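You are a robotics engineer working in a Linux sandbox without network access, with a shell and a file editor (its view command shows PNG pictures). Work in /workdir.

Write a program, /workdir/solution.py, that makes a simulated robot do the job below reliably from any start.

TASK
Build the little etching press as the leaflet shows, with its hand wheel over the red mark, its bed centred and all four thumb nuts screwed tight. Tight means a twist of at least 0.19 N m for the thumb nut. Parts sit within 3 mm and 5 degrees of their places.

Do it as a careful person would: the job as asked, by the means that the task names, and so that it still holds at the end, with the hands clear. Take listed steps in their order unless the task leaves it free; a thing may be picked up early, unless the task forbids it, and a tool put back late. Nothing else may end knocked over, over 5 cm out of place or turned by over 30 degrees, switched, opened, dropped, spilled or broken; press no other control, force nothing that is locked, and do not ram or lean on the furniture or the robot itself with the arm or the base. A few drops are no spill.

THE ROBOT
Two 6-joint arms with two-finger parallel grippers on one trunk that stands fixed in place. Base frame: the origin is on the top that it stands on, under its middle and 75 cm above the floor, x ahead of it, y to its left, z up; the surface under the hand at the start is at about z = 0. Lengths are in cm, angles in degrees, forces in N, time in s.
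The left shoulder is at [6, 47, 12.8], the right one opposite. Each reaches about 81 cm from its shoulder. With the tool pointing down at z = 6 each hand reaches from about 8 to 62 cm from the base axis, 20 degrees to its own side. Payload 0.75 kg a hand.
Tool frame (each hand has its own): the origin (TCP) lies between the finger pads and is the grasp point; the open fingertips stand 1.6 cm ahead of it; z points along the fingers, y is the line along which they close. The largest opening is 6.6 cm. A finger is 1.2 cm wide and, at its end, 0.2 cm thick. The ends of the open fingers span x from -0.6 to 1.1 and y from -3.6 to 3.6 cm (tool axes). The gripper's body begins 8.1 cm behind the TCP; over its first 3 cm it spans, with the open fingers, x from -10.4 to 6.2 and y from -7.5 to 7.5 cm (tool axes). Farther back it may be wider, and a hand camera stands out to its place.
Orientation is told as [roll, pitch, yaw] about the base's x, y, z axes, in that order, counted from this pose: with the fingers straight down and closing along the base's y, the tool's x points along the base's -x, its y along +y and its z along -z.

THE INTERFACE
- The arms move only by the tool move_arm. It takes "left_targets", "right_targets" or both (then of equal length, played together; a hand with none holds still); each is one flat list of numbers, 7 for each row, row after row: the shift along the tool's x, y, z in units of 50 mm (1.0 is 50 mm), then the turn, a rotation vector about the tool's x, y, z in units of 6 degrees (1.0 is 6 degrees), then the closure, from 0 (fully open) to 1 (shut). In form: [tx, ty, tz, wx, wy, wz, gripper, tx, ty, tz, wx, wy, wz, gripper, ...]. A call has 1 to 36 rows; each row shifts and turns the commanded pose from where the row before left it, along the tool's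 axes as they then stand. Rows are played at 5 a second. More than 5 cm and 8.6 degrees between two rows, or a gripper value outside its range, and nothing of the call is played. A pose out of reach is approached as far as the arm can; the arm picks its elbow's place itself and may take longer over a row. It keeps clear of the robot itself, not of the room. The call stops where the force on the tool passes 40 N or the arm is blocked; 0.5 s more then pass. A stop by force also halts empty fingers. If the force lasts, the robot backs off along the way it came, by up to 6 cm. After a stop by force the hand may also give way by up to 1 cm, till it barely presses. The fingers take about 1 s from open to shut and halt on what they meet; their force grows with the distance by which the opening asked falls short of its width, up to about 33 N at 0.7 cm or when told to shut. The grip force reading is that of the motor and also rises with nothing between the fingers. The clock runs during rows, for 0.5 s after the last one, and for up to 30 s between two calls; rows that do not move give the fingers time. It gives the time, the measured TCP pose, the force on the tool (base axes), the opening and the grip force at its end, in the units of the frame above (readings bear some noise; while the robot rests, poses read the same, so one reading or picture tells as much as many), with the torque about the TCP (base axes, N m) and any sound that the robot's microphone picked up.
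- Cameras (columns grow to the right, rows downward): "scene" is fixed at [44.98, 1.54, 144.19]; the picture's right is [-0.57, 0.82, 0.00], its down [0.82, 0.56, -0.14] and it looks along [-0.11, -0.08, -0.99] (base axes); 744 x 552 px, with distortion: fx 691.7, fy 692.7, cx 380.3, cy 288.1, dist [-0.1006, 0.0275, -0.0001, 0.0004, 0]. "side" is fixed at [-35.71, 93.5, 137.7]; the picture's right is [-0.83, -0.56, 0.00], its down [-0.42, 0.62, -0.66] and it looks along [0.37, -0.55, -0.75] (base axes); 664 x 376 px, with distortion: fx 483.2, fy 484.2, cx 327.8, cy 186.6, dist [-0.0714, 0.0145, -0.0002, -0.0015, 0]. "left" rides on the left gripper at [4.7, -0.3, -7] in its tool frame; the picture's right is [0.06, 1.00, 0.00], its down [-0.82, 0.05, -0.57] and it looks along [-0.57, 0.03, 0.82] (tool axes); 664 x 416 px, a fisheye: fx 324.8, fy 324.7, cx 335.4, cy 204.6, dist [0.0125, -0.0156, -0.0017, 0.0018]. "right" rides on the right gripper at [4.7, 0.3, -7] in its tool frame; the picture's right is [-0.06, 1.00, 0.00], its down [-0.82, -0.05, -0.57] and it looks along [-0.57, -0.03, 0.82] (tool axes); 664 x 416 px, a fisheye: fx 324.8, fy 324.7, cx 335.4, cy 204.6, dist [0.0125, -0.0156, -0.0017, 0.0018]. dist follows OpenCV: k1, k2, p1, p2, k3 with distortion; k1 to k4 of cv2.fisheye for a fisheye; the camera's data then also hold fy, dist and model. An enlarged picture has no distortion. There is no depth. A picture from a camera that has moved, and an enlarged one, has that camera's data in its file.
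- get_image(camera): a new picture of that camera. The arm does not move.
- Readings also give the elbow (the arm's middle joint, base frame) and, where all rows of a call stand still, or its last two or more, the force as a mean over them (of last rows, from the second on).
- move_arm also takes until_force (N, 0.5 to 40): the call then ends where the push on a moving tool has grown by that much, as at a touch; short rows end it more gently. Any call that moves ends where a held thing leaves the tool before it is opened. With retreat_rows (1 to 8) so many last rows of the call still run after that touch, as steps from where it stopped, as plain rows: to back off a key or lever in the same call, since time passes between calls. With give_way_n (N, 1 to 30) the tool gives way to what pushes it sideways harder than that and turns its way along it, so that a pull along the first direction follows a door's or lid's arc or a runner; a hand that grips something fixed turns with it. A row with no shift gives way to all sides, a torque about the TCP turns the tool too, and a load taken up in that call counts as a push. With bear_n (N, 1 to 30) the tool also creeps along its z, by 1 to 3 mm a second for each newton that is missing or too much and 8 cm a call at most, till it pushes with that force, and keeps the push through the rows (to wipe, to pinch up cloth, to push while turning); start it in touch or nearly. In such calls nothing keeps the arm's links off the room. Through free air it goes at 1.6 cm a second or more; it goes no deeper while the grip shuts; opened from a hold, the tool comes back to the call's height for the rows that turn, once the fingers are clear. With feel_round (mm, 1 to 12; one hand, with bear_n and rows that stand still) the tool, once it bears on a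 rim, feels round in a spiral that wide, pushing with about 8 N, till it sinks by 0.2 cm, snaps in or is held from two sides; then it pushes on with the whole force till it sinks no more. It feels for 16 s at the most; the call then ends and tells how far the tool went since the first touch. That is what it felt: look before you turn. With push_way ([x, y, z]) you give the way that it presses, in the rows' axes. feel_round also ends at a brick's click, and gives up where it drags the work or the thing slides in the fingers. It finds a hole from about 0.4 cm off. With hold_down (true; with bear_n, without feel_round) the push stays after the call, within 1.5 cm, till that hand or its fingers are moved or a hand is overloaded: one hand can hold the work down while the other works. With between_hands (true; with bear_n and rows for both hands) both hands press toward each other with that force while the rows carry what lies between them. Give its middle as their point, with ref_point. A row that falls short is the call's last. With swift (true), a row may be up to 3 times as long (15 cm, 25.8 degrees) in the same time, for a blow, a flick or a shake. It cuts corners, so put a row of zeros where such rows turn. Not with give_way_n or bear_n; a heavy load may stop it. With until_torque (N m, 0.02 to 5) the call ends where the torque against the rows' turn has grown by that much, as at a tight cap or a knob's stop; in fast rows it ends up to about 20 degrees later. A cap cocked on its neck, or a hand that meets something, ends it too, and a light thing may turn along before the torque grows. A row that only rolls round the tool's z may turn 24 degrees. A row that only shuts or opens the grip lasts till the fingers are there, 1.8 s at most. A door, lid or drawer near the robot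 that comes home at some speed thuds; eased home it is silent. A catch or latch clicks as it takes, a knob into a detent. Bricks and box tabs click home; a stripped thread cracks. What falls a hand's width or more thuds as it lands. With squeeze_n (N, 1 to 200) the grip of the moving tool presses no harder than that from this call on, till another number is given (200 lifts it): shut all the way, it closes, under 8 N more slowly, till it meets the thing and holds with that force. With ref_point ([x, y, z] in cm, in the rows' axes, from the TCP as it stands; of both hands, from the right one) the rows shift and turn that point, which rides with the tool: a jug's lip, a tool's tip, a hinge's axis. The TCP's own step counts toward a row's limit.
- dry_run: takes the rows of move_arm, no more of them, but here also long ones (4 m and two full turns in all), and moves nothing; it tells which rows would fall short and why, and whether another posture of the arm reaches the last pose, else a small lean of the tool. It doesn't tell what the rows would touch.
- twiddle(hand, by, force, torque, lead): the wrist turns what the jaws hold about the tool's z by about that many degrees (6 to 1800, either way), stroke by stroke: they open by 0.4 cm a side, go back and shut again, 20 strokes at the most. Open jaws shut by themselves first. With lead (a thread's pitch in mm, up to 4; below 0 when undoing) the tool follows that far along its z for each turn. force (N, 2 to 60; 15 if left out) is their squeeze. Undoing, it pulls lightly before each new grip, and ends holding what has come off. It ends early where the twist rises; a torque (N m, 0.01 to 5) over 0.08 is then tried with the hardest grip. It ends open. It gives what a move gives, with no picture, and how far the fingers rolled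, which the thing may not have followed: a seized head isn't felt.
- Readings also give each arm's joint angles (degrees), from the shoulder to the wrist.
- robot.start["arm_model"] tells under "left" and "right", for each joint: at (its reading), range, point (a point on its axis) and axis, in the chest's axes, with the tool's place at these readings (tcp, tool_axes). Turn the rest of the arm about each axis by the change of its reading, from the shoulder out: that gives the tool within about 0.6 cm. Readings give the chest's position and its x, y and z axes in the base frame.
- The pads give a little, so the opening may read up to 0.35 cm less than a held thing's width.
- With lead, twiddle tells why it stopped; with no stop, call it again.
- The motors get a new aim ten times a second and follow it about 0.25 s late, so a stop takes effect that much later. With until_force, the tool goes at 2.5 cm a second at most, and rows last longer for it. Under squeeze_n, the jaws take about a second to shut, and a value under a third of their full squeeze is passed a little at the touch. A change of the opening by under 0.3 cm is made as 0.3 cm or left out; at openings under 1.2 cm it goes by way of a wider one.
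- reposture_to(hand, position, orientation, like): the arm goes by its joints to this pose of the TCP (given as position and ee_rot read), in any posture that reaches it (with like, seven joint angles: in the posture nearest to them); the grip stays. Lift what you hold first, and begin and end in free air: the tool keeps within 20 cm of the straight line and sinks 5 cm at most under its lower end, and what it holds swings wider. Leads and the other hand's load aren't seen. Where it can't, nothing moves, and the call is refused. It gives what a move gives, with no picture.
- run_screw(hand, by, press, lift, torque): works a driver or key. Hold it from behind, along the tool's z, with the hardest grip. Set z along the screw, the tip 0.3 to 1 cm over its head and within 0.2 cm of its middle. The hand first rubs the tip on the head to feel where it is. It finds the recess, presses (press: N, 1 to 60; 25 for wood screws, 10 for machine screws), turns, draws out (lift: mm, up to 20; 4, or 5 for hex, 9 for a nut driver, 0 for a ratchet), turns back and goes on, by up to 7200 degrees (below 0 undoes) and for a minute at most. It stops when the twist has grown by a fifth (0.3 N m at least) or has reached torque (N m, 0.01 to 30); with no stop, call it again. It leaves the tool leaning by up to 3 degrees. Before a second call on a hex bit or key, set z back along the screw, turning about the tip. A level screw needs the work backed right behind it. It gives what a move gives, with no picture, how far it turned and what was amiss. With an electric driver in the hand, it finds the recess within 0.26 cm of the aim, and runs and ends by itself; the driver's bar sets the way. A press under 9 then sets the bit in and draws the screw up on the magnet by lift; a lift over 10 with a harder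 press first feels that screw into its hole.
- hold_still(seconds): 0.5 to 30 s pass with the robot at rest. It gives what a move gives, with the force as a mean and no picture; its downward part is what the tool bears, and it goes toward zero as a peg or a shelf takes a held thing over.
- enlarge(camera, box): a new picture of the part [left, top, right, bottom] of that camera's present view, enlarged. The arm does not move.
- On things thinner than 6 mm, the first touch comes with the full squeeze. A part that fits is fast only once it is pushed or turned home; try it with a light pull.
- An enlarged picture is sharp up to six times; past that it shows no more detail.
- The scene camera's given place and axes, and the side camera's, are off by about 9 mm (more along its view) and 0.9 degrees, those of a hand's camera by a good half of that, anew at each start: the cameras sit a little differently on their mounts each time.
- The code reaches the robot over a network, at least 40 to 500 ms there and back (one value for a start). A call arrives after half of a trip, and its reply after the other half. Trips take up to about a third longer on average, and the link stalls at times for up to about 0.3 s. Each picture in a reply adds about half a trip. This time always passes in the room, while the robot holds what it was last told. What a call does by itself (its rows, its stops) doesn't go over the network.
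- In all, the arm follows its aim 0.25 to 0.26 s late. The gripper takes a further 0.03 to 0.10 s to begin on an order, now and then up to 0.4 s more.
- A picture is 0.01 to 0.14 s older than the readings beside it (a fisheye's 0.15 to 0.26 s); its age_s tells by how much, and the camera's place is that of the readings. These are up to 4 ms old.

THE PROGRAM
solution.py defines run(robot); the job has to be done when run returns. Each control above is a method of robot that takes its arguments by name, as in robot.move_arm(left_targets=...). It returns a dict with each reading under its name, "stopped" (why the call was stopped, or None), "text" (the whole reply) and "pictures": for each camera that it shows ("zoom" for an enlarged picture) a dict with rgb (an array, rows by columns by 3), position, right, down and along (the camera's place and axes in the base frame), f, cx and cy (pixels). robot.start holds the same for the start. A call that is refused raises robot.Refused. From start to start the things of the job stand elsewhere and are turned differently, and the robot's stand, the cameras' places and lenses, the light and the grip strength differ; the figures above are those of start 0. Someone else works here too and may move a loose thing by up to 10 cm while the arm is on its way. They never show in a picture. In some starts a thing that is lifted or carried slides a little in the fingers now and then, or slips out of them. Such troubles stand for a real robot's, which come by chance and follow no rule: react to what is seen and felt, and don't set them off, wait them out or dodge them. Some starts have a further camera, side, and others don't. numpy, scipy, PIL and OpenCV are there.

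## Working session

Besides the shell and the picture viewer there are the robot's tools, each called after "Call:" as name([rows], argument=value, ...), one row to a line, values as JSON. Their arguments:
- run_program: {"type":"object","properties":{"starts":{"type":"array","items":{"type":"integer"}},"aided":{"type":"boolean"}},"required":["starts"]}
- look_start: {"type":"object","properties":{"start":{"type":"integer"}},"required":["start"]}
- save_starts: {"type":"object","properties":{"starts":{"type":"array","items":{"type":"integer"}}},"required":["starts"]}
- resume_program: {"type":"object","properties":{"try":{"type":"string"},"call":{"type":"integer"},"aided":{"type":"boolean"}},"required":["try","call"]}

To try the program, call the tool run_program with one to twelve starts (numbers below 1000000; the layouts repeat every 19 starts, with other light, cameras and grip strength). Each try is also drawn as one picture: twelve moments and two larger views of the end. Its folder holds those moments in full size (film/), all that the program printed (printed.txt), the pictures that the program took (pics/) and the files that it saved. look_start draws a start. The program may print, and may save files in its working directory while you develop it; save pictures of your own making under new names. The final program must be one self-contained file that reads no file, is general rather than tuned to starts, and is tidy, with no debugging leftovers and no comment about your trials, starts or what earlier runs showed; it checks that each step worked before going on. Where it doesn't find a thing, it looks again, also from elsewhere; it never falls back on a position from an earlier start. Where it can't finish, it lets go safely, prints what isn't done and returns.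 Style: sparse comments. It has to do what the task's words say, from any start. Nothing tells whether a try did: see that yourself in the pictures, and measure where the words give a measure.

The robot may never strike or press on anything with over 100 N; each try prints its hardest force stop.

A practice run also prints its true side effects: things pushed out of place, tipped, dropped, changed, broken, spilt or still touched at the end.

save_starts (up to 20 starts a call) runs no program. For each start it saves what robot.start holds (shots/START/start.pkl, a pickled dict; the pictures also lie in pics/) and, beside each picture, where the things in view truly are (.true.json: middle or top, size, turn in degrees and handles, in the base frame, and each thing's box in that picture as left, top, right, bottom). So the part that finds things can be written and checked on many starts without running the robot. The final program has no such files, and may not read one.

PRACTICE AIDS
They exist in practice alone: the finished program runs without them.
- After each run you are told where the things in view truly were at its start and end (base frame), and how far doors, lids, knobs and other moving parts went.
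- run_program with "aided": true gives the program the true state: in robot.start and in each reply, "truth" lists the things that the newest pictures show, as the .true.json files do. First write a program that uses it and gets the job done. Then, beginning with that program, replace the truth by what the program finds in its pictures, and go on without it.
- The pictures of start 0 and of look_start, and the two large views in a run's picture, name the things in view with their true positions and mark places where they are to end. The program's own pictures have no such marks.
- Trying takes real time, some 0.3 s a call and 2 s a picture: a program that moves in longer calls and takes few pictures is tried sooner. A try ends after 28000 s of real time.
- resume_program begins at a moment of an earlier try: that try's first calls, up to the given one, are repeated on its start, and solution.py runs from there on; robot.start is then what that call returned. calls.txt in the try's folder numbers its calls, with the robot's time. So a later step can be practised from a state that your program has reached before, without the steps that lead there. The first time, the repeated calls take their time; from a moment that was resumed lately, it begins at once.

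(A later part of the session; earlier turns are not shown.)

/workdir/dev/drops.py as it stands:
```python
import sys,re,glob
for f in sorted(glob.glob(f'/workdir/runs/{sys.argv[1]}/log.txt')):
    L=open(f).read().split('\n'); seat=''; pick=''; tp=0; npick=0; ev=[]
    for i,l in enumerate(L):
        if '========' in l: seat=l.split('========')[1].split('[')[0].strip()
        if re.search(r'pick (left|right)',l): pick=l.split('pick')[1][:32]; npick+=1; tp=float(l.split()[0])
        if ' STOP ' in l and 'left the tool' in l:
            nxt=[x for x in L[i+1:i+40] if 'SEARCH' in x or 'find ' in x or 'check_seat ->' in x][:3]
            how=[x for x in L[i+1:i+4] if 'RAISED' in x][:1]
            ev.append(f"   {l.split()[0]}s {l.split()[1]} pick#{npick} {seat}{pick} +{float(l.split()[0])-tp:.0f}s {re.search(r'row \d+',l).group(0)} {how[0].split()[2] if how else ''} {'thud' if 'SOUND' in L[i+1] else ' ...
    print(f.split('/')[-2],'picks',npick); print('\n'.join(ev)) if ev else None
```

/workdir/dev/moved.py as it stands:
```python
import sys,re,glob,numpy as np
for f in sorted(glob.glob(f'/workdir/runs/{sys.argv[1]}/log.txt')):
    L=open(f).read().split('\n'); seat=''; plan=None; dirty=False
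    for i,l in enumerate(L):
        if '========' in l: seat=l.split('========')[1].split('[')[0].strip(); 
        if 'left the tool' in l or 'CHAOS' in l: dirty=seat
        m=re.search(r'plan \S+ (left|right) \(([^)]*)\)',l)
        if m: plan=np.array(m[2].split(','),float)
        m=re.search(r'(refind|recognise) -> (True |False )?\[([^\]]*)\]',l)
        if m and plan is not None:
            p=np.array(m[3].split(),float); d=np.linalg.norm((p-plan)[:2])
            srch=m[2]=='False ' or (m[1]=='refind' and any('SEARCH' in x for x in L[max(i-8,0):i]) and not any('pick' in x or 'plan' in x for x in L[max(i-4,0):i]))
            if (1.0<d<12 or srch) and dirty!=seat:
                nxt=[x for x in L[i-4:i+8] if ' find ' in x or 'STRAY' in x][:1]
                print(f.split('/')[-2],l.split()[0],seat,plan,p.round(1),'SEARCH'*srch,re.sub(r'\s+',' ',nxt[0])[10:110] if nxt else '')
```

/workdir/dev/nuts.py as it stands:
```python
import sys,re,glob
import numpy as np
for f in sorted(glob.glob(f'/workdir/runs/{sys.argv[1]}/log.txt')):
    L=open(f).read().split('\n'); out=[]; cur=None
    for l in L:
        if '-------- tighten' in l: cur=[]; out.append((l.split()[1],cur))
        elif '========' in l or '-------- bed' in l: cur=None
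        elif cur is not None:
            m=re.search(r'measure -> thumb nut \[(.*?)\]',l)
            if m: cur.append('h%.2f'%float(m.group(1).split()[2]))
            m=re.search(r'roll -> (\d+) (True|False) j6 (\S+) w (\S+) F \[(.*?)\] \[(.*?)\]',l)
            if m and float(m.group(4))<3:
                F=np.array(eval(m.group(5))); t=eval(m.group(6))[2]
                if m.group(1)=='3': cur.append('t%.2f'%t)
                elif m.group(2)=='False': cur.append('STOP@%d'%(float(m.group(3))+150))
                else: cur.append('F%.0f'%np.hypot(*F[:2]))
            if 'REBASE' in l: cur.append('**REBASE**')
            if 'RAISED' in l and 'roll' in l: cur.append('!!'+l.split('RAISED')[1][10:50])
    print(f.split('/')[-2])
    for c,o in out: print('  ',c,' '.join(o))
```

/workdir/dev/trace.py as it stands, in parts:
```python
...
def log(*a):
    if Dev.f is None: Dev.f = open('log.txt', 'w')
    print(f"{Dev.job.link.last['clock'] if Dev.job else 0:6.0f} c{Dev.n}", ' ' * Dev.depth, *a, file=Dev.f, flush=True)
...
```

Call:
run_program(starts=[171,172,173,176,177,180,182,183,184,188], aided=true)

```text
start 171: the program ran to its end; ended at 2244 s after 1364 calls; force stops 0; side effects: none; picture: runs/029_start171/film.png
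truly, at the start (base frame, cm): bearing block middle [46.6, 22.7, 2.3], turned -156.0 degrees; bearing block middle [25.2, 6.6, 2.3], turned -76.0 degrees; bearing block middle [47.3, 11.6, 2.3], turned 42.0 degrees; bearing block middle [23.7, 21.1, 2.3], turned 93.0 degrees; lower press roller middle [37.9, 12.0, 2.6], turned -180.0 degrees; thin bed roller middle [35.8, 27.0, 2.0], turned -180.0 degrees; thin bed roller middle [41.8, 27.0, 2.0], turned -180.0 degrees; spacer sleeve middle [18.7, -23.3, 0.7], turned -77.0 degrees; spacer sleeve middle [19.1, -11.5, 0.7], turned 97.0 degrees; spacer sleeve middle [19.5, -52.6, 0.7], turned 31.0 degrees; spacer sleeve middle [18.5, -39.9, 0.7], turned -1.0 degrees; press bed middle [33.3, -21.3, 1.4], turned -90.0 degrees; top press roller middle [39.9, -36.6, 3.9], turned -180.0 degrees; bridge bar middle [27.3, 26.5, 1.3], turned -90.0 degrees; bridge bar middle [29.3, 34.4, 1.3], turned 91.0 degrees; thumb nut middle [12.1, -13.5, 0.9], turned -154.0 degrees
truly, at the end (base frame, cm): bearing block middle [32.8, -1.5, 3.5], turned -90.0 degrees; bearing block middle [32.8, -11.5, 3.5], turned 89.0 degrees; bearing block middle [32.9, -1.5, 7.9], turned 89.0 degrees; bearing block middle [32.7, -11.6, 7.9], turned 90.0 degrees; lower press roller middle [32.8, -6.6, 4.3], turned 180.0 degrees; thin bed roller middle [25.3, -6.5, 5.0], turned 0.0 degrees; thin bed roller middle [40.3, -6.4, 5.0], turned 0.0 degrees; spacer sleeve middle [29.8, -11.5, 5.7], turned -141.0 degrees; spacer sleeve middle [29.8, -1.5, 5.7], turned -102.0 degrees; spacer sleeve middle [35.8, -1.5, 5.7], turned -87.0 degrees; spacer sleeve middle [35.8, -11.5, 5.7], turned 151.0 degrees; press bed middle [32.9, -6.5, 6.4], turned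 90.0 degrees; top press roller middle [32.8, -8.1, 8.7], turned 179.0 degrees; bridge bar middle [32.7, -11.5, 9.9], turned -90.0 degrees; bridge bar middle [32.8, -1.5, 9.9], turned -91.0 degrees; thumb nut middle [29.8, -1.5, 11.2], turned -65.0 degrees

start 172: the program ran to its end; ended at 2217 s after 1319 calls; force stops 0; side effects: none; picture: runs/029_start172/film.png
truly, at the start (base frame, cm): bearing block middle [45.4, 6.0, 2.3], turned 76.0 degrees; bearing block middle [47.7, 21.2, 2.3], turned 179.0 degrees; bearing block middle [18.6, 7.9, 0.9], turned -64.0 degrees; bearing block middle [19.9, 18.1, 2.1], turned 102.0 degrees; lower press roller middle [37.9, 12.0, 2.6], turned 180.0 degrees; thin bed roller middle [35.8, 27.0, 2.0], turned 180.0 degrees; thin bed roller middle [41.8, 27.0, 2.0], turned 180.0 degrees; spacer sleeve middle [49.0, -39.9, 1.5], turned 97.0 degrees; spacer sleeve middle [18.2, -8.9, 0.7], turned 162.0 degrees; spacer sleeve middle [25.1, -40.6, 1.5], turned 11.0 degrees; spacer sleeve middle [18.3, -42.3, 0.7], turned -27.0 degrees; press bed middle [33.3, -21.3, 1.4], turned -90.0 degrees; top press roller middle [39.9, -36.6, 3.9], turned -180.0 degrees; bridge bar middle [27.8, 39.2, 0.5], turned -9.0 degrees; bridge bar middle [27.3, 31.5, 1.3], turned -90.0 degrees; thumb nut middle [48.9, -20.5, 1.7], turned 36.0 degrees
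truly, at the end (base frame, cm): bearing block middle [32.7, -11.6, 7.9], turned 90.0 degrees; bearing block middle [32.7, -11.6, 3.5], turned -90.0 degrees; bearing block middle [32.8, -1.5, 7.9], turned -90.0 degrees; bearing block middle [32.8, -1.5, 3.5], turned -91.0 degrees; lower press roller middle [32.7, -6.5, 4.3], turned 180.0 degrees; thin bed roller middle [25.3, -6.6, 5.0], turned 0.0 degrees; thin bed roller middle [40.3, -6.5, 5.0], turned 179.0 degrees; spacer sleeve middle [29.8, -11.5, 5.7], turned 105.0 degrees; spacer sleeve middle [29.8, -1.5, 5.7], turned -49.0 degrees; spacer sleeve middle [35.8, -11.5, 5.7], turned 23.0 degrees; spacer sleeve middle [35.8, -1.5, 5.7], turned 122.0 degrees; press bed middle [32.8, -6.5, 6.4], turned -90.0 degrees; top press roller middle [32.8, -8.1, 8.7], turned 180.0 degrees; bridge bar middle [32.7, -11.6, 9.9], turned 90.0 degrees; bridge bar middle [32.7, -1.6, 9.9], turned 89.0 degrees; thumb nut middle [29.8, -11.5, 11.2], turned -161.0 degrees

start 173: the program ran to its end; ended at 1771 s after 1214 calls; force stops 0; side effects: none; picture: runs/029_start173/film.png
truly, at the start (base frame, cm): bearing block middle [22.2, 11.7, 2.3], turned 76.0 degrees; bearing block middle [45.3, 14.7, 2.3], turned 37.0 degrees; bearing block middle [27.6, 24.4, 2.3], turned 71.0 degrees; bearing block middle [51.4, 31.8, 2.0], turned 139.0 degrees; lower press roller middle [37.9, 17.0, 2.6], turned 180.0 degrees; thin bed roller middle [35.8, 32.0, 2.0], turned 180.0 degrees; thin bed roller middle [41.8, 32.0, 2.0], turned 180.0 degrees; spacer sleeve middle [49.0, -15.4, 1.5], turned 73.0 degrees; spacer sleeve middle [18.1, -24.8, 0.7], turned 25.0 degrees; spacer sleeve middle [18.7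, -33.1, 0.7], turned 66.0 degrees; spacer sleeve middle [12.1, -34.5, 0.7], turned 87.0 degrees; press bed middle [22.9, -14.9, 1.4], turned -81.0 degrees; top press roller middle [39.9, -31.6, 3.9], turned -180.0 degrees; bridge bar middle [27.1, 35.5, 1.3], turned 107.0 degrees; bridge bar middle [27.4, 49.3, 0.5], turned -106.0 degrees; thumb nut middle [48.6, -32.9, 1.7], turned 163.0 degrees
truly, at the end (base frame, cm): bearing block middle [32.8, 3.5, 3.5], turned -90.0 degrees; bearing block middle [32.8, -6.6, 7.9], turned -90.0 degrees; bearing block middle [32.8, -6.6, 3.5], turned 90.0 degrees; bearing block middle [32.8, 3.5, 7.9], turned -90.0 degrees; lower press roller middle [32.8, -1.6, 4.3], turned -180.0 degrees; thin bed roller middle [25.3, -1.5, 5.0], turned 0.0 degrees; thin bed roller middle [40.3, -1.6, 5.0], turned 0.0 degrees; spacer sleeve middle [29.8, -6.5, 5.7], turned 158.0 degrees; spacer sleeve middle [29.8, 3.5, 5.7], turned -66.0 degrees; spacer sleeve middle [35.8, -6.5, 5.7], turned -144.0 degrees; spacer sleeve middle [35.8, 3.5, 5.7], turned -77.0 degrees; press bed middle [32.7, -1.6, 6.4], turned 90.0 degrees; top press roller middle [32.8, -3.2, 8.7], turned -180.0 degrees; bridge bar middle [32.8, -6.5, 9.9], turned 90.0 degrees; bridge bar middle [32.8, 3.4, 9.9], turned 89.0 degrees; thumb nut middle [35.8, -6.5, 11.2], turned -17.0 degrees

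start 176: the program ran to its end; ended at 2236 s after 1231 calls; force stops 0; side effects: none; picture: runs/029_start176/film.png
truly, at the start (base frame, cm): bearing block middle [48.0, -0.1, 2.3], turned 35.0 degrees; bearing block middle [47.9, 8.2, 2.3], turned -57.0 degrees; bearing block middle [18.7, 15.4, 1.5], turned 31.0 degrees; bearing block middle [18.5, 3.0, 1.5], turned -33.0 degrees; lower press roller middle [37.9, 12.0, 2.6], turned 180.0 degrees; thin bed roller middle [35.8, 27.0, 2.0], turned 180.0 degrees; thin bed roller middle [41.8, 27.0, 2.0], turned 180.0 degrees; spacer sleeve middle [19.1, -30.4, 0.7], turned -51.0 degrees; spacer sleeve middle [18.7, -14.4, 0.7], turned 71.0 degrees; spacer sleeve middle [18.9, -42.4, 0.7], turned 6.0 degrees; spacer sleeve middle [25.4, -42.0, 1.5], turned 99.0 degrees; press bed middle [40.1, -19.8, 1.4], turned -97.0 degrees; top press roller middle [39.9, -36.6, 3.9], turned -180.0 degrees; bridge bar middle [27.3, 26.5, 1.3], turned -90.0 degrees; bridge bar middle [26.8, 35.4, 1.1], turned -136.0 degrees; thumb nut middle [48.8, -29.4, 1.7], turned -82.0 degrees
truly, at the end (base frame, cm): bearing block middle [32.8, -1.5, 7.9], turned 89.0 degrees; bearing block middle [32.8, -11.6, 7.9], turned 90.0 degrees; bearing block middle [32.8, -1.5, 3.5], turned -90.0 degrees; bearing block middle [32.7, -11.6, 3.5], turned 90.0 degrees; lower press roller middle [32.7, -6.4, 4.3], turned 180.0 degrees; thin bed roller middle [25.3, -6.4, 5.0], turned 180.0 degrees; thin bed roller middle [40.3, -6.5, 5.0], turned 0.0 degrees; spacer sleeve middle [35.7, -11.5, 5.7], turned -37.0 degrees; spacer sleeve middle [29.8, -1.5, 5.7], turned -122.0 degrees; spacer sleeve middle [35.9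, -1.5, 5.7], turned 159.0 degrees; spacer sleeve middle [29.7, -11.5, 5.7], turned 67.0 degrees; press bed middle [32.8, -6.5, 6.4], turned 90.0 degrees; top press roller middle [32.8, -8.2, 8.7], turned 180.0 degrees; bridge bar middle [32.7, -11.5, 9.9], turned 90.0 degrees; bridge bar middle [32.8, -1.5, 9.9], turned 89.0 degrees; thumb nut middle [29.8, -1.5, 11.2], turned -93.0 degrees

start 177: the program ran to its end; ended at 1822 s after 1196 calls; force stops 0; side effects: none; picture: runs/029_start177/film.png
truly, at the start (base frame, cm): bearing block middle [27.3, 15.0, 2.3], turned -27.0 degrees; bearing block middle [22.0, 25.1, 2.3], turned -91.0 degrees; bearing block middle [46.8, 4.2, 2.3], turned -4.0 degrees; bearing block middle [47.4, 14.1, 2.3], turned -30.0 degrees; lower press roller middle [37.9, 17.0, 2.6], turned 180.0 degrees; thin bed roller middle [35.8, 32.0, 2.0], turned 180.0 degrees; thin bed roller middle [41.8, 32.0, 2.0], turned 180.0 degrees; spacer sleeve middle [27.2, -21.6, 1.5], turned 164.0 degrees; spacer sleeve middle [45.3, -28.6, 1.5], turned -125.0 degrees; spacer sleeve middle [24.5, -42.1, 1.5], turned 69.0 degrees; spacer sleeve middle [5.7, -35.6, 0.7], turned -35.0 degrees; press bed middle [33.3, -16.3, 1.4], turned -90.0 degrees; top press roller middle [39.9, -31.6, 3.9], turned -180.0 degrees; bridge bar middle [34.9, 46.8, 0.5], turned 95.0 degrees; bridge bar middle [28.7, 33.3, 1.3], turned 103.0 degrees; thumb nut middle [18.7, -27.9, 0.9], turned 106.0 degrees
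truly, at the end (base frame, cm): bearing block middle [32.7, -6.6, 3.5], turned 90.0 degrees; bearing block middle [32.8, -6.6, 7.9], turned -90.0 degrees; bearing block middle [32.9, 3.5, 7.9], turned 90.0 degrees; bearing block middle [32.8, 3.6, 3.5], turned 90.0 degrees; lower press roller middle [32.7, -1.5, 4.3], turned 179.0 degrees; thin bed roller middle [40.3, -1.4, 5.0], turned 0.0 degrees; thin bed roller middle [25.3, -1.5, 5.0], turned 0.0 degrees; spacer sleeve middle [35.8, -6.5, 5.7], turned 118.0 degrees; spacer sleeve middle [29.9, 3.5, 5.7], turned 154.0 degrees; spacer sleeve middle [29.8, -6.4, 5.7], turned -130.0 degrees; spacer sleeve middle [35.8, 3.5, 5.7], turned 59.0 degrees; press bed middle [32.9, -1.5, 6.4], turned -90.0 degrees; top press roller middle [32.9, -3.2, 8.7], turned 180.0 degrees; bridge bar middle [32.8, -6.6, 9.9], turned 90.0 degrees; bridge bar middle [32.9, 3.4, 9.9], turned -91.0 degrees; thumb nut middle [35.8, 3.5, 11.2], turned 70.0 degrees

start 180: the program ran to its end; ended at 1761 s after 1257 calls; force stops 0; side effects: none; picture: runs/029_start180/film.png
truly, at the start (base frame, cm): bearing block middle [27.3, 11.5, 2.3], turned -90.0 degrees; bearing block middle [46.8, 24.7, 2.3], turned 160.0 degrees; bearing block middle [18.2, 8.6, 1.5], turned -179.0 degrees; bearing block middle [18.2, 21.7, 1.5], turned -152.0 degrees; lower press roller middle [37.9, 17.0, 2.6], turned 180.0 degrees; thin bed roller middle [35.8, 32.0, 2.0], turned 180.0 degrees; thin bed roller middle [41.8, 32.0, 2.0], turned 180.0 degrees; spacer sleeve middle [47.8, -22.9, 1.5], turned -67.0 degrees; spacer sleeve middle [18.8, -23.3, 0.7], turned -36.0 degrees; spacer sleeve middle [17.8, -41.9, 0.7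], turned -102.0 degrees; spacer sleeve middle [18.5, -33.6, 0.7], turned -9.0 degrees; press bed middle [26.8, -15.5, 1.4], turned -79.0 degrees; top press roller middle [39.9, -31.6, 3.9], turned -180.0 degrees; bridge bar middle [35.1, 47.6, 0.5], turned -44.0 degrees; bridge bar middle [27.0, 30.9, 1.3], turned 153.0 degrees; thumb nut middle [46.0, -17.4, 1.7], turned 29.0 degrees
truly, at the end (base frame, cm): bearing block middle [32.9, 3.6, 7.9], turned -91.0 degrees; bearing block middle [32.8, 3.6, 3.5], turned 90.0 degrees; bearing block middle [32.8, -6.5, 3.5], turned -90.0 degrees; bearing block middle [32.7, -6.5, 7.9], turned 90.0 degrees; lower press roller middle [32.7, -1.5, 4.3], turned 180.0 degrees; thin bed roller middle [25.3, -1.4, 5.0], turned 0.0 degrees; thin bed roller middle [40.3, -1.6, 5.0], turned 0.0 degrees; spacer sleeve middle [29.9, 3.6, 5.7], turned -101.0 degrees; spacer sleeve middle [29.9, -6.5, 5.7], turned 68.0 degrees; spacer sleeve middle [35.9, 3.5, 5.7], turned 142.0 degrees; spacer sleeve middle [35.8, -6.5, 5.7], turned 100.0 degrees; press bed middle [32.8, -1.5, 6.4], turned 90.0 degrees; top press roller middle [32.7, -3.3, 8.7], turned 179.0 degrees; bridge bar middle [32.9, -6.5, 9.9], turned 90.0 degrees; bridge bar middle [32.8, 3.5, 9.9], turned -91.0 degrees; thumb nut middle [29.8, -6.4, 11.2], turned 175.0 degrees

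start 182: the program ran to its end; ended at 1740 s after 1210 calls; force stops 0; side effects: none; picture: runs/029_start182/film.png
truly, at the start (base frame, cm): bearing block middle [49.5, 5.8, 2.3], turned 6.0 degrees; bearing block middle [47.7, 16.1, 2.3], turned -118.0 degrees; bearing block middle [24.1, 16.4, 2.3], turned 54.0 degrees; bearing block middle [47.5, 32.4, 2.3], turned 39.0 degrees; lower press roller middle [37.9, 12.0, 2.6], turned -180.0 degrees; thin bed roller middle [35.8, 27.0, 2.0], turned -180.0 degrees; thin bed roller middle [41.8, 27.0, 2.0], turned -180.0 degrees; spacer sleeve middle [28.6, 3.5, 1.5], turned 68.0 degrees; spacer sleeve middle [47.8, -21.1, 1.5], turned 176.0 degrees; spacer sleeve middle [23.3, -49.2, 0.7], turned 148.0 degrees; spacer sleeve middle [18.3, -46.6, 0.7], turned -49.0 degrees; press bed middle [22.5, -28.8, 1.4], turned -10.0 degrees; top press roller middle [39.9, -36.6, 3.9], turned -180.0 degrees; bridge bar middle [27.3, 26.5, 1.3], turned -90.0 degrees; bridge bar middle [28.5, 36.7, 0.5], turned 98.0 degrees; thumb nut middle [49.6, -30.8, 1.7], turned 66.0 degrees
truly, at the end (base frame, cm): bearing block middle [32.8, -1.4, 7.9], turned 89.0 degrees; bearing block middle [32.8, -11.5, 3.5], turned 90.0 degrees; bearing block middle [32.9, -1.4, 3.5], turned -90.0 degrees; bearing block middle [32.8, -11.5, 7.9], turned 90.0 degrees; lower press roller middle [32.8, -6.4, 4.3], turned -180.0 degrees; thin bed roller middle [25.4, -6.5, 5.0], turned 180.0 degrees; thin bed roller middle [40.4, -6.4, 5.0], turned 180.0 degrees; spacer sleeve middle [29.9, -1.5, 5.7], turned 80.0 degrees; spacer sleeve middle [29.8, -11.5, 5.7], turned -48.0 degrees; spacer sleeve middle [35.8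, -11.5, 5.7], turned 149.0 degrees; spacer sleeve middle [35.8, -1.5, 5.7], turned 127.0 degrees; press bed middle [32.9, -6.3, 6.4], turned -90.0 degrees; top press roller middle [32.8, -7.9, 8.7], turned -180.0 degrees; bridge bar middle [32.8, -1.4, 9.9], turned 89.0 degrees; bridge bar middle [32.8, -11.5, 9.9], turned -90.0 degrees; thumb nut middle [29.8, -11.4, 11.2], turned 40.0 degrees

start 183: the program ran to its end; ended at 2094 s after 1239 calls; force stops 0; side effects: none; picture: runs/029_start183/film.png
truly, at the start (base frame, cm): bearing block middle [27.1, 16.2, 2.3], turned 171.0 degrees; bearing block middle [47.3, 30.9, 2.3], turned -157.0 degrees; bearing block middle [18.0, 23.0, 1.9], turned 66.0 degrees; bearing block middle [46.4, 20.2, 2.3], turned -45.0 degrees; lower press roller middle [37.9, 17.0, 2.6], turned -180.0 degrees; thin bed roller middle [35.8, 32.0, 2.0], turned -180.0 degrees; thin bed roller middle [41.8, 32.0, 2.0], turned -180.0 degrees; spacer sleeve middle [29.6, -28.2, 1.5], turned 176.0 degrees; spacer sleeve middle [31.8, -24.6, 1.5], turned 162.0 degrees; spacer sleeve middle [25.4, -40.2, 1.5], turned 111.0 degrees; spacer sleeve middle [18.0, -35.6, 0.7], turned -10.0 degrees; press bed middle [33.3, -16.3, 1.4], turned -90.0 degrees; top press roller middle [39.9, -31.6, 3.9], turned -180.0 degrees; bridge bar middle [29.0, 28.6, 1.3], turned 106.0 degrees; bridge bar middle [27.8, 40.2, 1.2], turned 6.0 degrees; thumb nut middle [48.2, -12.2, 1.7], turned 159.0 degrees
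truly, at the end (base frame, cm): bearing block middle [32.8, -6.5, 3.5], turned -90.0 degrees; bearing block middle [32.8, 3.6, 3.5], turned -90.0 degrees; bearing block middle [32.8, 3.6, 7.9], turned -90.0 degrees; bearing block middle [32.8, -6.6, 7.9], turned 90.0 degrees; lower press roller middle [32.8, -1.5, 4.3], turned 180.0 degrees; thin bed roller middle [40.3, -1.5, 5.0], turned 180.0 degrees; thin bed roller middle [25.3, -1.5, 5.0], turned 0.0 degrees; spacer sleeve middle [29.9, 3.6, 5.7], turned -28.0 degrees; spacer sleeve middle [35.8, -6.5, 5.7], turned -71.0 degrees; spacer sleeve middle [29.8, -6.5, 5.7], turned 66.0 degrees; spacer sleeve middle [35.8, 3.5, 5.7], turned 173.0 degrees; press bed middle [32.8, -1.4, 6.4], turned 90.0 degrees; top press roller middle [32.8, -3.2, 8.7], turned 180.0 degrees; bridge bar middle [32.8, -6.6, 9.9], turned -90.0 degrees; bridge bar middle [32.9, 3.4, 9.9], turned -90.0 degrees; thumb nut middle [35.8, 3.5, 11.2], turned 7.0 degrees

start 184: the program ran to its end; ended at 1763 s after 1168 calls; force stops 0; side effects: none; picture: runs/029_start184/film.png
truly, at the start (base frame, cm): bearing block middle [13.7, 14.5, 1.5], turned -16.0 degrees; bearing block middle [42.3, 39.0, 2.3], turned 35.0 degrees; bearing block middle [23.1, 17.2, 2.3], turned -61.0 degrees; bearing block middle [17.8, 24.1, 2.3], turned -86.0 degrees; lower press roller middle [32.9, 17.0, 2.6], turned -180.0 degrees; thin bed roller middle [30.8, 32.0, 2.0], turned -180.0 degrees; thin bed roller middle [36.8, 32.0, 2.0], turned -180.0 degrees; spacer sleeve middle [35.4, -45.4, 0.7], turned 2.0 degrees; spacer sleeve middle [13.8, -22.4, 0.7], turned 166.0 degrees; spacer sleeve middle [17.8, -45.2, 0.7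], turned -72.0 degrees; spacer sleeve middle [13.5, -37.0, 0.7], turned -175.0 degrees; press bed middle [25.5, -15.1, 1.4], turned 100.0 degrees; top press roller middle [34.9, -31.6, 3.9], turned -180.0 degrees; bridge bar middle [22.3, 31.5, 1.3], turned -90.0 degrees; bridge bar middle [27.6, 41.0, 1.1], turned 50.0 degrees; thumb nut middle [41.5, -16.7, 1.7], turned -48.0 degrees
truly, at the end (base frame, cm): bearing block middle [27.8, -6.6, 3.5], turned 90.0 degrees; bearing block middle [27.9, 3.5, 7.9], turned -91.0 degrees; bearing block middle [27.9, -6.6, 7.9], turned 90.0 degrees; bearing block middle [27.8, 3.5, 3.5], turned -90.0 degrees; lower press roller middle [27.9, -1.5, 4.3], turned 0.0 degrees; thin bed roller middle [35.3, -1.5, 5.0], turned 0.0 degrees; thin bed roller middle [20.3, -1.6, 5.0], turned 0.0 degrees; spacer sleeve middle [24.8, -6.5, 5.7], turned -178.0 degrees; spacer sleeve middle [24.8, 3.5, 5.7], turned -57.0 degrees; spacer sleeve middle [30.8, 3.5, 5.7], turned -160.0 degrees; spacer sleeve middle [30.8, -6.5, 5.7], turned 124.0 degrees; press bed middle [27.9, -1.5, 6.4], turned -90.0 degrees; top press roller middle [27.9, -3.1, 8.7], turned 180.0 degrees; bridge bar middle [27.8, 3.5, 9.9], turned 89.0 degrees; bridge bar middle [27.8, -6.6, 9.9], turned 90.0 degrees; thumb nut middle [24.8, 3.5, 11.2], turned -80.0 degrees

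start 188: the program ran to its end; ended at 2472 s after 1372 calls; force stops 0; side effects: none; picture: runs/029_start188/film.png
truly, at the start (base frame, cm): bearing block middle [51.4, 21.6, 2.1], turned 49.0 degrees; bearing block middle [44.7, 37.1, 0.9], turned -82.0 degrees; bearing block middle [29.7, 10.8, 2.3], turned -76.0 degrees; bearing block middle [27.3, 21.5, 2.3], turned -90.0 degrees; lower press roller middle [37.8, 12.0, 2.6], turned -180.0 degrees; thin bed roller middle [35.8, 27.0, 2.0], turned -180.0 degrees; thin bed roller middle [41.8, 27.0, 2.0], turned -180.0 degrees; spacer sleeve middle [23.4, -32.2, 1.5], turned 138.0 degrees; spacer sleeve middle [51.2, -29.5, 0.7], turned 92.0 degrees; spacer sleeve middle [19.2, -43.9, 0.7], turned 65.0 degrees; spacer sleeve middle [20.1, -38.4, 0.7], turned -94.0 degrees; press bed middle [34.3, -19.2, 1.4], turned 95.0 degrees; top press roller middle [39.9, -36.6, 3.9], turned -180.0 degrees; bridge bar middle [27.3, 26.5, 1.3], turned -90.0 degrees; bridge bar middle [27.0, 35.8, 1.1], turned 146.0 degrees; thumb nut middle [18.1, -15.7, 0.9], turned 106.0 degrees
truly, at the end (base frame, cm): bearing block middle [32.8, -1.5, 3.5], turned 90.0 degrees; bearing block middle [32.9, -1.5, 7.9], turned -91.0 degrees; bearing block middle [32.9, -11.5, 7.9], turned 90.0 degrees; bearing block middle [32.8, -11.5, 3.5], turned 90.0 degrees; lower press roller middle [32.8, -6.5, 4.3], turned 179.0 degrees; thin bed roller middle [25.4, -6.5, 5.0], turned -180.0 degrees; thin bed roller middle [40.3, -6.5, 5.0], turned 0.0 degrees; spacer sleeve middle [29.8, -11.4, 5.7], turned -175.0 degrees; spacer sleeve middle [35.9, -11.5, 5.7], turned 112.0 degrees; spacer sleeve middle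 [35.8, -1.5, 5.7], turned -68.0 degrees; spacer sleeve middle [29.9, -1.4, 5.7], turned -158.0 degrees; press bed middle [32.9, -6.5, 6.4], turned 90.0 degrees; top press roller middle [32.9, -8.0, 8.7], turned 180.0 degrees; bridge bar middle [32.8, -11.5, 9.9], turned -90.0 degrees; bridge bar middle [32.8, -1.5, 9.9], turned 89.0 degrees; thumb nut middle [29.8, -1.4, 11.2], turned -126.0 degrees
```

```bash
cd /workdir; cat > dev/sum.sh <<'E'
for r in runs/$1*; do echo "$r blocked $(grep -c BLOCKED $r/log.txt) missed $(grep -c MISSED $r/log.txt) notseated $(grep -c 'NOT SEATED' $r/log.txt) search $(grep -c 'search SEARCH' $r/log.txt) none $(grep -c 'SEARCH.*None' $r/log.txt) doubt $(grep -c 'DOUBTFUL' $r/log.txt) rebase $(grep -c REBASE $r/log.txt) ease $(grep -c EASE $r/log.txt) aside $(grep -c ASIDE $r/log.txt) $(grep -o 'gain \[[^]]*\]' $r/log.txt | tr -s ' ' | tr '\n' ' ')"; done
python3 dev/drops.py "$1*" | grep -v picks | cut -c1-190
python3 dev/moved.py "$1*" | cut -c1-170
python3 dev/nuts.py "$1*" | awk '{ if ($1 ~ /^c/) print " ", $(NF-1), $NF, NF; else print }' | paste -sd' ' | sed "s/$1_/\n$1_/g" | cut -c1-220
E
bash dev/sum.sh 029
```

```text
runs/029_start171 blocked 1 missed 0 notseated 2 search 2 none 0 doubt 1 rebase 2 ease 0 aside 0 gain [1. 1.03 1.02] gain [1. 1.05 1.06] 
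runs/029_start172 blocked 0 missed 0 notseated 0 search 1 none 0 doubt 0 rebase 2 ease 0 aside 0 gain [1. 1.02 1.04] gain [1.09 1.03 1. ] 
runs/029_start173 blocked 0 missed 0 notseated 0 search 0 none 0 doubt 1 rebase 2 ease 0 aside 0 gain [1.16 1.07 1. ] gain [1.18 1.09 1. ] 
runs/029_start176 blocked 0 missed 0 notseated 0 search 2 none 0 doubt 1 rebase 2 ease 0 aside 0 gain [1. 1.07 1.11] gain [1. 1.06 1.09] 
runs/029_start177 blocked 0 missed 0 notseated 0 search 0 none 0 doubt 0 rebase 2 ease 0 aside 0 gain [1.02 1.01 1. ] gain [1.04 1.04 1. ] 
runs/029_start180 blocked 6 missed 2 notseated 0 search 1 none 0 doubt 0 rebase 2 ease 0 aside 0 gain [1. 1.01 1.02] gain [1. 1.04 1.08] 
runs/029_start182 blocked 1 missed 0 notseated 0 search 0 none 0 doubt 0 rebase 2 ease 0 aside 0 gain [1. 1.01 1. ] gain [1. 1.02 1.05] 
runs/029_start183 blocked 0 missed 0 notseated 1 search 1 none 0 doubt 0 rebase 2 ease 1 aside 0 gain [1.04 1.02 1. ] gain [1. 1.05 1.08] 
runs/029_start184 blocked 0 missed 0 notseated 1 search 0 none 0 doubt 0 rebase 2 ease 0 aside 0 gain [1.02 1.03 1. ] gain [1.06 1.03 1. ] 
runs/029_start188 blocked 1 missed 2 notseated 0 search 1 none 0 doubt 2 rebase 2 ease 0 aside 1 gain [1.04 1.02 1. ] gain [1.12 1.06 1. ] 
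   783s c435 pick#12 bed right (33.6,-21.8,1.4) l0 e96 r +13s row 7 go thud -> search SEARCH  [33.21 -7.05 0. ] ; find  next 0.50 | 0.83 [ 34.23 -17.1 1.92] yaw-1 tilt11.9
   1998s c1212 pick#26 thumb nut right (17.9,-35.1,0.9) l9 e130  +15s row 17 go thud -> search SEARCH  [13.91 -0.16 0. ] ; find  next 0.00 | 0.62 [13.77 -0.12 0.85] yaw-8 tilt0.0
   1196s c663 pick#21 bridge bar right (14.0,-0.0,0.5) l1 e70 r0 +13s row 6 go  -> search SEARCH  [19.58 -2.22 0. ] ; find  next 0.39 | 0.73 [11.21 2.92 0.5 ] yaw153 tilt0.0
   854s c446 pick#13 bearing block left (50.1,6.2,2.3) l9 e29 r0.0 +19s row 5 go thud -> search SEARCH  [46.83 6.67 0. ] ; find  next 0.33 | 0.72 [48.77 6.66 2.29] yaw32 tilt0.1
   1708s c927 pick#23 thumb nut right (34.7,-47.1,1.6) l0 e115  +13s row 7 go thud -> search SEARCH  [ 36.65 -44.49 0. ] ; find  next 0.66 | 0.52 [ 35.41 -46.22 1.65] yaw1 tilt0.0
   686s c352 pick#10 sleeve right (19.1,-43.8,0.7) l18 e129 +10s row 6 glide  -> search SEARCH  [ 25.96 -42.02 0. ] ; find  next 0.66 | 0.56 [ 20.76 -42.39 0.83] yaw-127 tilt92.1 | 0
029_start176 690 sleeve [ 18.8 -31.8   0.5] [ 20.1 -31.4   0.7]  
029_start180 234 bearing block [19.1 21.7  1.5] [19.1 21.7  1.4] SEARCH note bearing block STRAY [15.2 25.9 1.5] t0
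029_start183 220 bearing block [26.7 16.4  2.3] [26.7 16.4  2.3] SEARCH find sleeve next 0.55 | 0.74 [ 17.9 -35.42 0.71] yaw0 tilt0.0 | 0.72 [ 25.33 -39.97 1.5 ] yaw0 til

029_start171   t0.39 h-0.03 26   t0.43 h-0.02 26   t0.42 h-0.03 25   t0.39 h-0.03 26 
029_start172   t0.46 h-0.04 33   t0.38 h-0.03 32   t0.42 h-0.03 25   t0.41 h-0.02 26 
029_start173   t0.44 h-0.03 36   t0.39 h-0.01 27   t0.40 h-0.01 26   t0.38 h-0.01 25 
029_start176   t0.41 h-0.03 27   t0.38 h-0.07 27   t0.42 h-0.03 27   t0.40 h-0.04 31 
029_start177   t0.40 h-0.03 26   t0.40 h0.01 29   t0.38 h-0.03 26   t0.38 h-0.01 24 
029_start180   t0.38 h-0.02 27   t0.39 h0.01 28   t0.39 h0.00 26   t0.39 h-0.03 25 
029_start182   t0.40 h0.01 29   t0.43 h-0.00 29   t0.39 h-0.02 25   t0.40 h0.00 26 
029_start183   t0.39 h-0.03 27   t0.45 h-0.03 27   t0.40 h-0.01 27   t0.43 h-0.02 26 
029_start184   t0.38 h-0.02 28   t0.43 h-0.01 26   t0.39 h-0.02 27   t0.39 h-0.02 27 
029_start188   t0.39 h-0.02 36   t0.42 h-0.02 40   t0.39 h-0.04 33   t0.45 h-0.00 35
```

```bash
cd /workdir && F='fill =|pick |insert |MISSED|NOT SEATED|SEARCH|FOUND|RAISED|put_down|recognise ->|ASIDE|EASE'; for r in 180 188; do echo "--- $r"; grep -n -E "$F" runs/029_start$r/log.txt | grep -v "pick -> ok" | grep -B4 -A3 -E "MISSED|BLOCKED|ASIDE" | cut -c1-135; done
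```

```text
--- 180
246:   397 c256  fill ======== sleeve [-3.  -5.   3.7] cpu106 MB292
249:   409 c262   recognise -> True [ 19.56 -23.26   0.69] yaw0 tilt0.0 TRUE [ 0.  -0.1  0. ] t0
251:   409 c262   pick right (19.6,-23.3,0.7) l0 e118 r0.00 o3.2
264:   422 c271   insert right (30.6,-6.5,5.7) l0 e60 r0.35 o2.4
275:   431 c279   insert -> BLOCKED
282:   438 c283   insert right (30.6,-6.5,5.7) l0 e60 r0.35 o2.4
297:   452 c292   insert -> in
304:   454 c296  fill ======== sleeve [-3.   5.   3.7] cpu111 MB292
307:   466 c302   recognise -> True [ 48.61 -23.02   1.48] yaw0 tilt0.0 TRUE [-0.   0.1  0. ] t0
309:   466 c302   pick right (48.6,-23.0,1.5) l9 e65 r0.05 o3.2
322:   486 c312   insert right (30.7,3.5,5.7) l9 e38 r0.35 o2.4
328:   490 c315   insert -> BLOCKED
335:   502 c320   insert right (30.7,3.5,5.7) l9 e37 r0.35 o2.4
353:   516 c331   insert -> in
360:   519 c335  fill ======== sleeve [ 3.  -5.   3.7] cpu116 MB292
--
663:   840 c554   put_down left (14.0,0.0,0.5) l1 e70 r0.02 o2.7
674:   859 c565   recognise -> True [13.84 -0.22  0.43] yaw-180 tilt1.5 TRUE [-0.  -0.   0.1] t0
676:   859 c565   pick right (13.8,-0.2,0.4) l2 e72 r0.02 o3.4
690:   877 c575   insert right (33.6,-6.6,9.9) l3 e61 r0.60 o2.7
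700:   884 c582   insert -> BLOCKED
707:   891 c586   insert right (33.6,-6.6,9.9) l3 e47 r0.60 o2.7
721:   902 c596   insert -> in
728:   904 c600  fill ======== bridge bar [0.  5.  7.9] cpu156 MB308
731:   914 c606   recognise -> True [27.97 30.89  1.29] yaw62 tilt0.0 TRUE [-0.2 -0.   0. ] t0
733:   914 c606   pick left (28.0,30.9,1.3) l0 e119 r0.00 o3.4
748:   928 c617   insert left (33.7,3.4,9.9) l0 e47 r0.90 o2.7
756:   934 c622   insert -> BLOCKED
763:   941 c626   insert left (33.7,3.4,9.9) l0 e42 r0.60 o2.7
771:   946 c631   insert -> BLOCKED
778:   948 c635   insert left (33.7,3.4,9.9) l3 e46 r0.35 o2.7
788:   957 c641   insert -> in
795:   960 c645  fill ======== thumb nut [-3.   -5.   10.05] cpu160 MB308
--
824:   997 c668   insert -> in
932:  1136 c779  fill ======== thumb nut [-3.    5.   10.05] cpu166 MB308
935:  1144 c784   recognise -> True [ 33.87 -43.91   0.86] yaw-13 tilt0.0
937:  1144 c784   pick right (33.9,-43.9,0.9) l0 e117 r0.00 o4.0
943:  1152 c789   pick -> MISSED w4.02
946:  1157 c794   recognise -> True [ 34.17 -35.23   1.63] yaw-3 tilt0.0
948:  1157 c794   pick right (34.2,-35.2,1.6) l0 e111 r0.00 o4.0
959:  1171 c803   put_down right (14.0,0.0,0.8) l0 e69 r0.00 o3.3
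--
995:  1213 c830   insert -> in
1104:  1353 c942  fill ======== thumb nut [ 3.   -5.   10.05] cpu176 MB308
1107:  1362 c948   recognise -> True [ 33.88 -43.9    0.84] yaw-13 tilt0.0
1109:  1362 c948   pick right (33.9,-43.9,0.8) l0 e117 r0.00 o4.0
1115:  1369 c953   pick -> MISSED w4.02
1118:  1373 c958   recognise -> True [ 33.87 -43.93   0.85] yaw-13 tilt0.0
1120:  1373 c958   pick right (33.9,-43.9,0.9) l0 e117 r0.00 o4.0
1134:  1387 c968   insert right (36.6,-6.6,12.1) l0 e48 r0.10 o3.3
1144:  1394 c975   insert -> BLOCKED
1151:  1397 c979   insert right (36.6,-6.6,12.1) l0 e48 r0.10 o3.3
1159:  1404 c984   insert -> in
1269:  1545 c1097  fill ======== thumb nut [ 3.    5.   10.05] cpu182 MB309
--- 188
489:   881 c444  fill ======== sleeve [3.  5.  3.7] cpu166 MB344
493:   895 c450   recognise -> True [ 20.63 -42.3    0.8 ] yaw147 tilt90.0 TRUE [-0.2  0.1 -0.1] t90
497:   908 c455   recognise -> True [ 20.64 -42.21   0.8 ] yaw99 tilt89.9 TRUE [-0.2  0.  -0.1] t90
500:   908 c455   pick right (20.6,-42.2,0.8) l9 e134 r0.00 o3.2
506:   920 c460   pick -> MISSED w3.2
509:   925 c465   recognise -> True [ 20.71 -42.29   0.8 ] yaw25 tilt90.0 TRUE [-0.3  0.1 -0.1] t90
512:   925 c465   pick right (20.7,-42.3,0.8) l18 e129 r0.00 o3.2
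518:   937 c470   pick -> MISSED w3.2
521:   947 c475   recognise -> True [ 20.64 -42.3    0.79] yaw-72 tilt90.0 TRUE [-0.2  0.1 -0.1] t90
524:   947 c475   pick right (20.6,-42.3,0.8) l18 e129 r0.00 o3.2
532:   959 c481   set_aside ASIDE
534:   965 c482    put_down right (14.0,0.0,0.7) l18 e65 r0.00 o2.4
545:   981 c492   recognise -> True [13.94  0.    0.75] yaw96 tilt89.6 TRUE [-0.   0.1 -0. ] t90
548:   999 c498   recognise -> True [13.98  0.02  0.8 ] yaw-113 tilt90.0 TRUE [-0.1  0.1 -0.1] t90
--
672:  1172 c588  fill ======== bearing block [ 0.  -5.   5.9] cpu208 MB344
676:  1183 c593   recognise -> True [29.26 10.95  2.28] yaw14 tilt0.0 TRUE [0. 0. 0.] t0
678:  1183 c593   pick right (29.3,11.0,2.3) l27 e36 r0.00 o3.4
694:  1202 c604   insert right (32.5,-11.3,7.9) l25 e85 r0.10 o2.7
719:  1226 c621   insert -> BLOCKED
726:  1234 c625   insert right (32.5,-11.3,7.9) l25 e47 r0.10 o2.7
740:  1249 c633   insert -> in
747:  1252 c637  fill ======== bearing block [0.  5.  5.9] cpu210 MB344
```

```bash
cd /workdir && sed -n '322,329p;748,772p;937,944p;1109,1116p' runs/029_start180/log.txt | cut -c1-175; sed -n 120,226p src/40_arm.py
```

```text
   486 c312   insert right (30.7,3.5,5.7) l9 e38 r0.35 o2.4
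   487 c313     glide -> z14.40 miss [-0.04  0.01  0.02  0.16  0.12  0.29] F[0.2 0.4 1.3]
   487 c313    lower -> ok
   489 c314     glide -> z13.05 miss [ 0.08 -0.2  -0.97 -0.89  0.06 -0.02] F[2.3 4.4 3. ]
   489 c314    lower -> CAUGHT
   490 c315    glide -> z15.45 miss [ 0.09  0.04  0.16 -0.15  0.14 -0.36] F[-2.  -5.6 -2.6]
   490 c315   insert -> BLOCKED
   490 c315   __init__ -> plan 1.7 right (30.7,3.5,5.7) l9 e37 r0.35 o2.4
   928 c617   insert left (33.7,3.4,9.9) l0 e47 r0.90 o2.7
   930 c618     glide -> z14.38 miss [-0.07 -0.06 -0.06 -0.25 -0.15  0.26] F[ 0.3 -0.4  0.7]
   930 c618    lower -> ok
   930 c619    glide -> z14.38 miss [-0.1  -0.04  0.12  0.03 -0.07 -0.37] F[ 2.5 -5.5  0.7]
   931 c620    glide -> z14.38 miss [ 0.03 -0.   -0.16  0.24  0.04  0.15] F[-1.   0.5 -2.3]
   933 c621     glide -> z13.03 miss [ 0.13  0.16 -0.91  0.55  0.53  0.38] F[-1.   1.3 14.6]
   933 c621    lower -> CAUGHT
   934 c622    glide -> z15.40 miss [-0.09 -0.08  0.59 -0.23  0.04 -0.41] F[-2.6  3.3 -2.3]
   934 c622   insert -> BLOCKED
   934 c622   __init__ -> plan 1.6 left (33.7,3.4,9.9) l0 e42 r0.60 o2.7
   941 c626     fit bridge bar 0.73 n219 d[ 0.   -0.    0.   -0.17  0.24  0.03] s0 all 0.73
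   941 c626   inspect -> True held [-1.34  0.01  1.12] w1.68
   941 c626     fit base 0.78 n59 d[ 0.02 -0.    0.01  0.01 -0.02  0.03] s0 all 0.78
   941 c626   base_seen -> [ 0.02 -0.    0.01  0.01 -0.02  0.03]
   941 c626   __init__ -> plan 1.2 left (33.7,3.4,9.9) l0 e42 r0.60 o2.7
   941 c626   insert left (33.7,3.4,9.9) l0 e42 r0.60 o2.7
   942 c627     glide -> z14.36 miss [ 0.02 -0.22  0.13 -0.35  0.08  0.01] F[ 3.1 -5.5  0.7]
   942 c627    lower -> ok
   943 c628    glide -> z14.36 miss [ 0.11  0.   -0.08  0.16 -0.12  0.53] F[-2.7  3.9 -1.5]
   944 c629    glide -> z14.36 miss [-0.07  0.06  0.   -0.16  0.07 -0.26] F[-2.4  5.7 -1.8]
   945 c630     glide -> z13.01 miss [-0.04  0.2  -0.99  1.07  0.55  0.27] F[ 1.1 -4.9  6.6]
   945 c630    lower -> CAUGHT
   946 c631    glide -> z15.41 miss [-0.02 -0.01  0.43 -0.07  0.09 -0.25] F[-2.5  4.2 -2.3]
   946 c631   insert -> BLOCKED
   946 c631   __init__ -> plan 5.0 left (33.7,3.4,9.9) l0 e42 r0.60 o2.7
  1144 c784   pick right (33.9,-43.9,0.9) l0 e117 r0.00 o4.0
  1148 c786     glide -> z3.81 miss [-0.   -0.05 -0.24  0.16  0.42 -0.57] F[ 0.3 -0.1  0.4]
  1148 c786    lower -> ok
  1149 c787     glide -> z1.96 miss [-0.03 -0.11 -0.44 -0.    0.14  0.41] F[-3.8 -1.4 19.4]
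  1149 c787    lower -> CAUGHT
  1152 c789    glide -> z7.46 miss [-0.05 -0.08 -0.03  0.02  0.06 -0.02] F[-1.2  0.4 -1.4]
  1152 c789   pick -> MISSED w4.02
  1152 c789   __init__ -> plan 5.4 right (34.2,-35.2,1.6) l0 e111 r0.00 o4.0 | right (14.0,0.0,0.8) l0 e70 r0.00 o3.3 | left (14.0,0.0,0.8) l0 e68 r0.00 o3.3 | left (30.7,3.5,
  1362 c948   pick right (33.9,-43.9,0.8) l0 e117 r0.00 o4.0
  1366 c950     glide -> z3.79 miss [-0.06  0.05 -0.15  0.21  0.07  0.44] F[0.3 0.  1. ]
  1366 c950    lower -> ok
  1367 c951     glide -> z1.94 miss [-0.12 -0.   -0.44 -0.02  0.28 -0.18] F[-4.9 -2.2 19.5]
  1367 c951    lower -> CAUGHT
  1369 c953    glide -> z7.44 miss [-0.06  0.12  0.02  0.05  0.38  0.28] F[ 0.1 -1.3 -1.4]
  1369 c953   pick -> MISSED w4.02
  1369 c953   __init__ -> plan 1.3 right (33.9,-43.9,0.8) l0 e117 r0.00 o4.0 | right (36.6,-6.6,12.1) l0 e48 r0.10 o3.3
    @property
    def reading(self):
        return frame(self.read("position"), Rotation.from_euler("xyz", self.read("ee_rot"), degrees=True).as_matrix() @ DOWN)

    @property
    def q(self):
        return inverse(shifted(self.reading, -self.shoulder), self.lengths)[0]

    @property
    def pose(self):
        return self.body.poses(self.q)[0]

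    @property
    def presses(self):
        return self.read("wrist_force")[2] > 17

    def lead(self, Q, way):
        """By how much the aim has to lead the joints, against weight and friction."""
        Q = np.atleast_2d(Q)
        upper, fore, roll, pitch = np.radians([Q[:, 1], Q[:, 1] + Q[:, 2], Q[:, 3], Q[:, 4]])
        out = np.cos(fore) * np.cos(pitch) - np.sin(fore) * np.sin(pitch) * np.cos(roll)
        upper, fore, none = np.cos(upper), np.cos(fore), 0 * out
        sag = np.c_[none, -1.08 * upper - 0.5 * fore - 0.3 * out, -0.65 * fore - 0.3 * out,
                    0.6 * np.sin(roll) * np.sin(pitch), -0.35 * out, none]
        return sag + way * (np.array([0.21, 0.3, 0.28, 0.1, 0.1, 0.36]) + 0.42 * np.abs(sag))

    def command(self, control, **arguments):
        try:
            reply = self.link.call(control, **arguments)
        except self.link.robot.Refused as refusal:
            raise Stopped(str(refusal))
        if reply["stopped"] or any("out of reach" in key for key in reply):
            self.order = None
            raise Stopped(reply["stopped"] or "out of reach")
        return reply

    def anchor(self, resting=0.0):
        """Gives the arm a known commanded pose where it stands, with that share of its weight resting on what it holds."""
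        self.way, self.bias = np.zeros(6), np.zeros(6)
        self.aim = self.q + (1 - resting) * self.lead(self.q, 0)[0]
        order = shifted(forward(self.aim, self.lengths)[0], self.shoulder)
        angles = Rotation.from_matrix(order[:3, :3] @ DOWN).as_euler("xyz", degrees=True)
        self.command("reposture_to", hand=self.name, position=order[:3, 3].tolist(), orientation=angles.tolist(),
                     like=list(self.read("joint angles")))
        self.order = order

    def play(self, aims, **options):
        rows = []
        for T in frame(self.shoulder) @ forward(aims, self.lengths):
            for pose in between(self.order, T, 4.9, 8.4):
                step = inv(self.order) @ pose
                rows += [*step[:3, 3] / 5, *rotvec(step) / 6, self.closure]
                self.order = pose
        self.aim = np.atleast_2d(aims)[-1]
        for i in range(0, len(rows), 7 * 36):
            self.command("move_arm", **{f"{self.name}_targets": [float(v) for v in rows[i:i + 7 * 36]]}, **options)

    def follow(self, Q, speed=3.5, rest=0):
        """Goes along a path of joint angles, at up to speed cm a row."""
        if self.order is None:
            self.anchor()
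        Q = np.r_[[self.q], np.atleast_2d(Q)]
        if not np.isfinite(Q).all():
            raise Stopped("out of reach")
        T = forward(Q, self.lengths)
        turn = Rotation.from_matrix(T[1:, :3, :3] @ T[:-1, :3, :3].transpose(0, 2, 1)).magnitude()
        rows = np.r_[0, np.cumsum(np.maximum(norm(np.diff(T[:, :3, 3], axis=0)) / speed, np.degrees(turn) / 7) + 1e-6)]
        pace = np.r_[0.5, np.ones(int(rows[-1])), 0.4] if rows[-1] > 1 else np.ones(1)
        at = np.r_[0, np.cumsum(pace)] / pace.sum() * rows[-1]
        Q = np.column_stack([np.interp(at, rows, joint) for joint in Q.T])
        aims, mark = [], Q[0]
        for q in Q[1:]:
            moved = np.abs(q - mark) > [0.03, 0.04, 0.05, 0.1, 0.1, 0.15]
            self.way, mark = np.where(moved, np.sign(q - mark), self.way), np.where(moved, q, mark)
            aims.append(q + self.lead(q, self.way)[0] + self.bias)
        self.play(aims + aims[-1:] * rest)

    def roll(self, by, pace=23.9, **options):
        """Turns the last joint alone. Returns False where until_torque ends that."""
        if self.order is None:
            self.anchor()
        n = 1 + int(abs(by) / pace)
        self.aim, self.order = self.aim + np.r_[np.zeros(5), by], self.order @ frame(R=rot(Z * by))
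        try:
            self.command("move_arm", **{f"{self.name}_targets": [0, 0, 0, 0, 0, float(by / n / 6), self.closure] * n}, **options)
        except Stopped as stop:
            if "torque grew" not in str(stop):
                raise
            return False
        return True

    def trim(self):
        """In free air: takes up what the readings show of the lead that is needed."""
        if self.order is not None:
            self.bias = np.clip(self.aim - self.q - self.lead(self.q, self.way)[0], -2, 2)

    def glide(self, T, speed=2.0, rest=0):
        self.follow(self.body.joints(between(self.pose, T, 0.5, 2)), speed, rest)

    def settle(self, T, points, within, tries=5):
        """Brings points that ride with the tool to where they are at T, to within so much along x, y and z."""
        for i in range(tries):
            if (np.abs(apply(T, points) - apply(self.pose, points)) < np.multiply(within, 1 + 0.06 * i)).all():
                return
            self.trim()
            self.glide(T)
            if self.presses or norm(T[:3, 3] - self.pose[:3, 3]) > 0.85:
```

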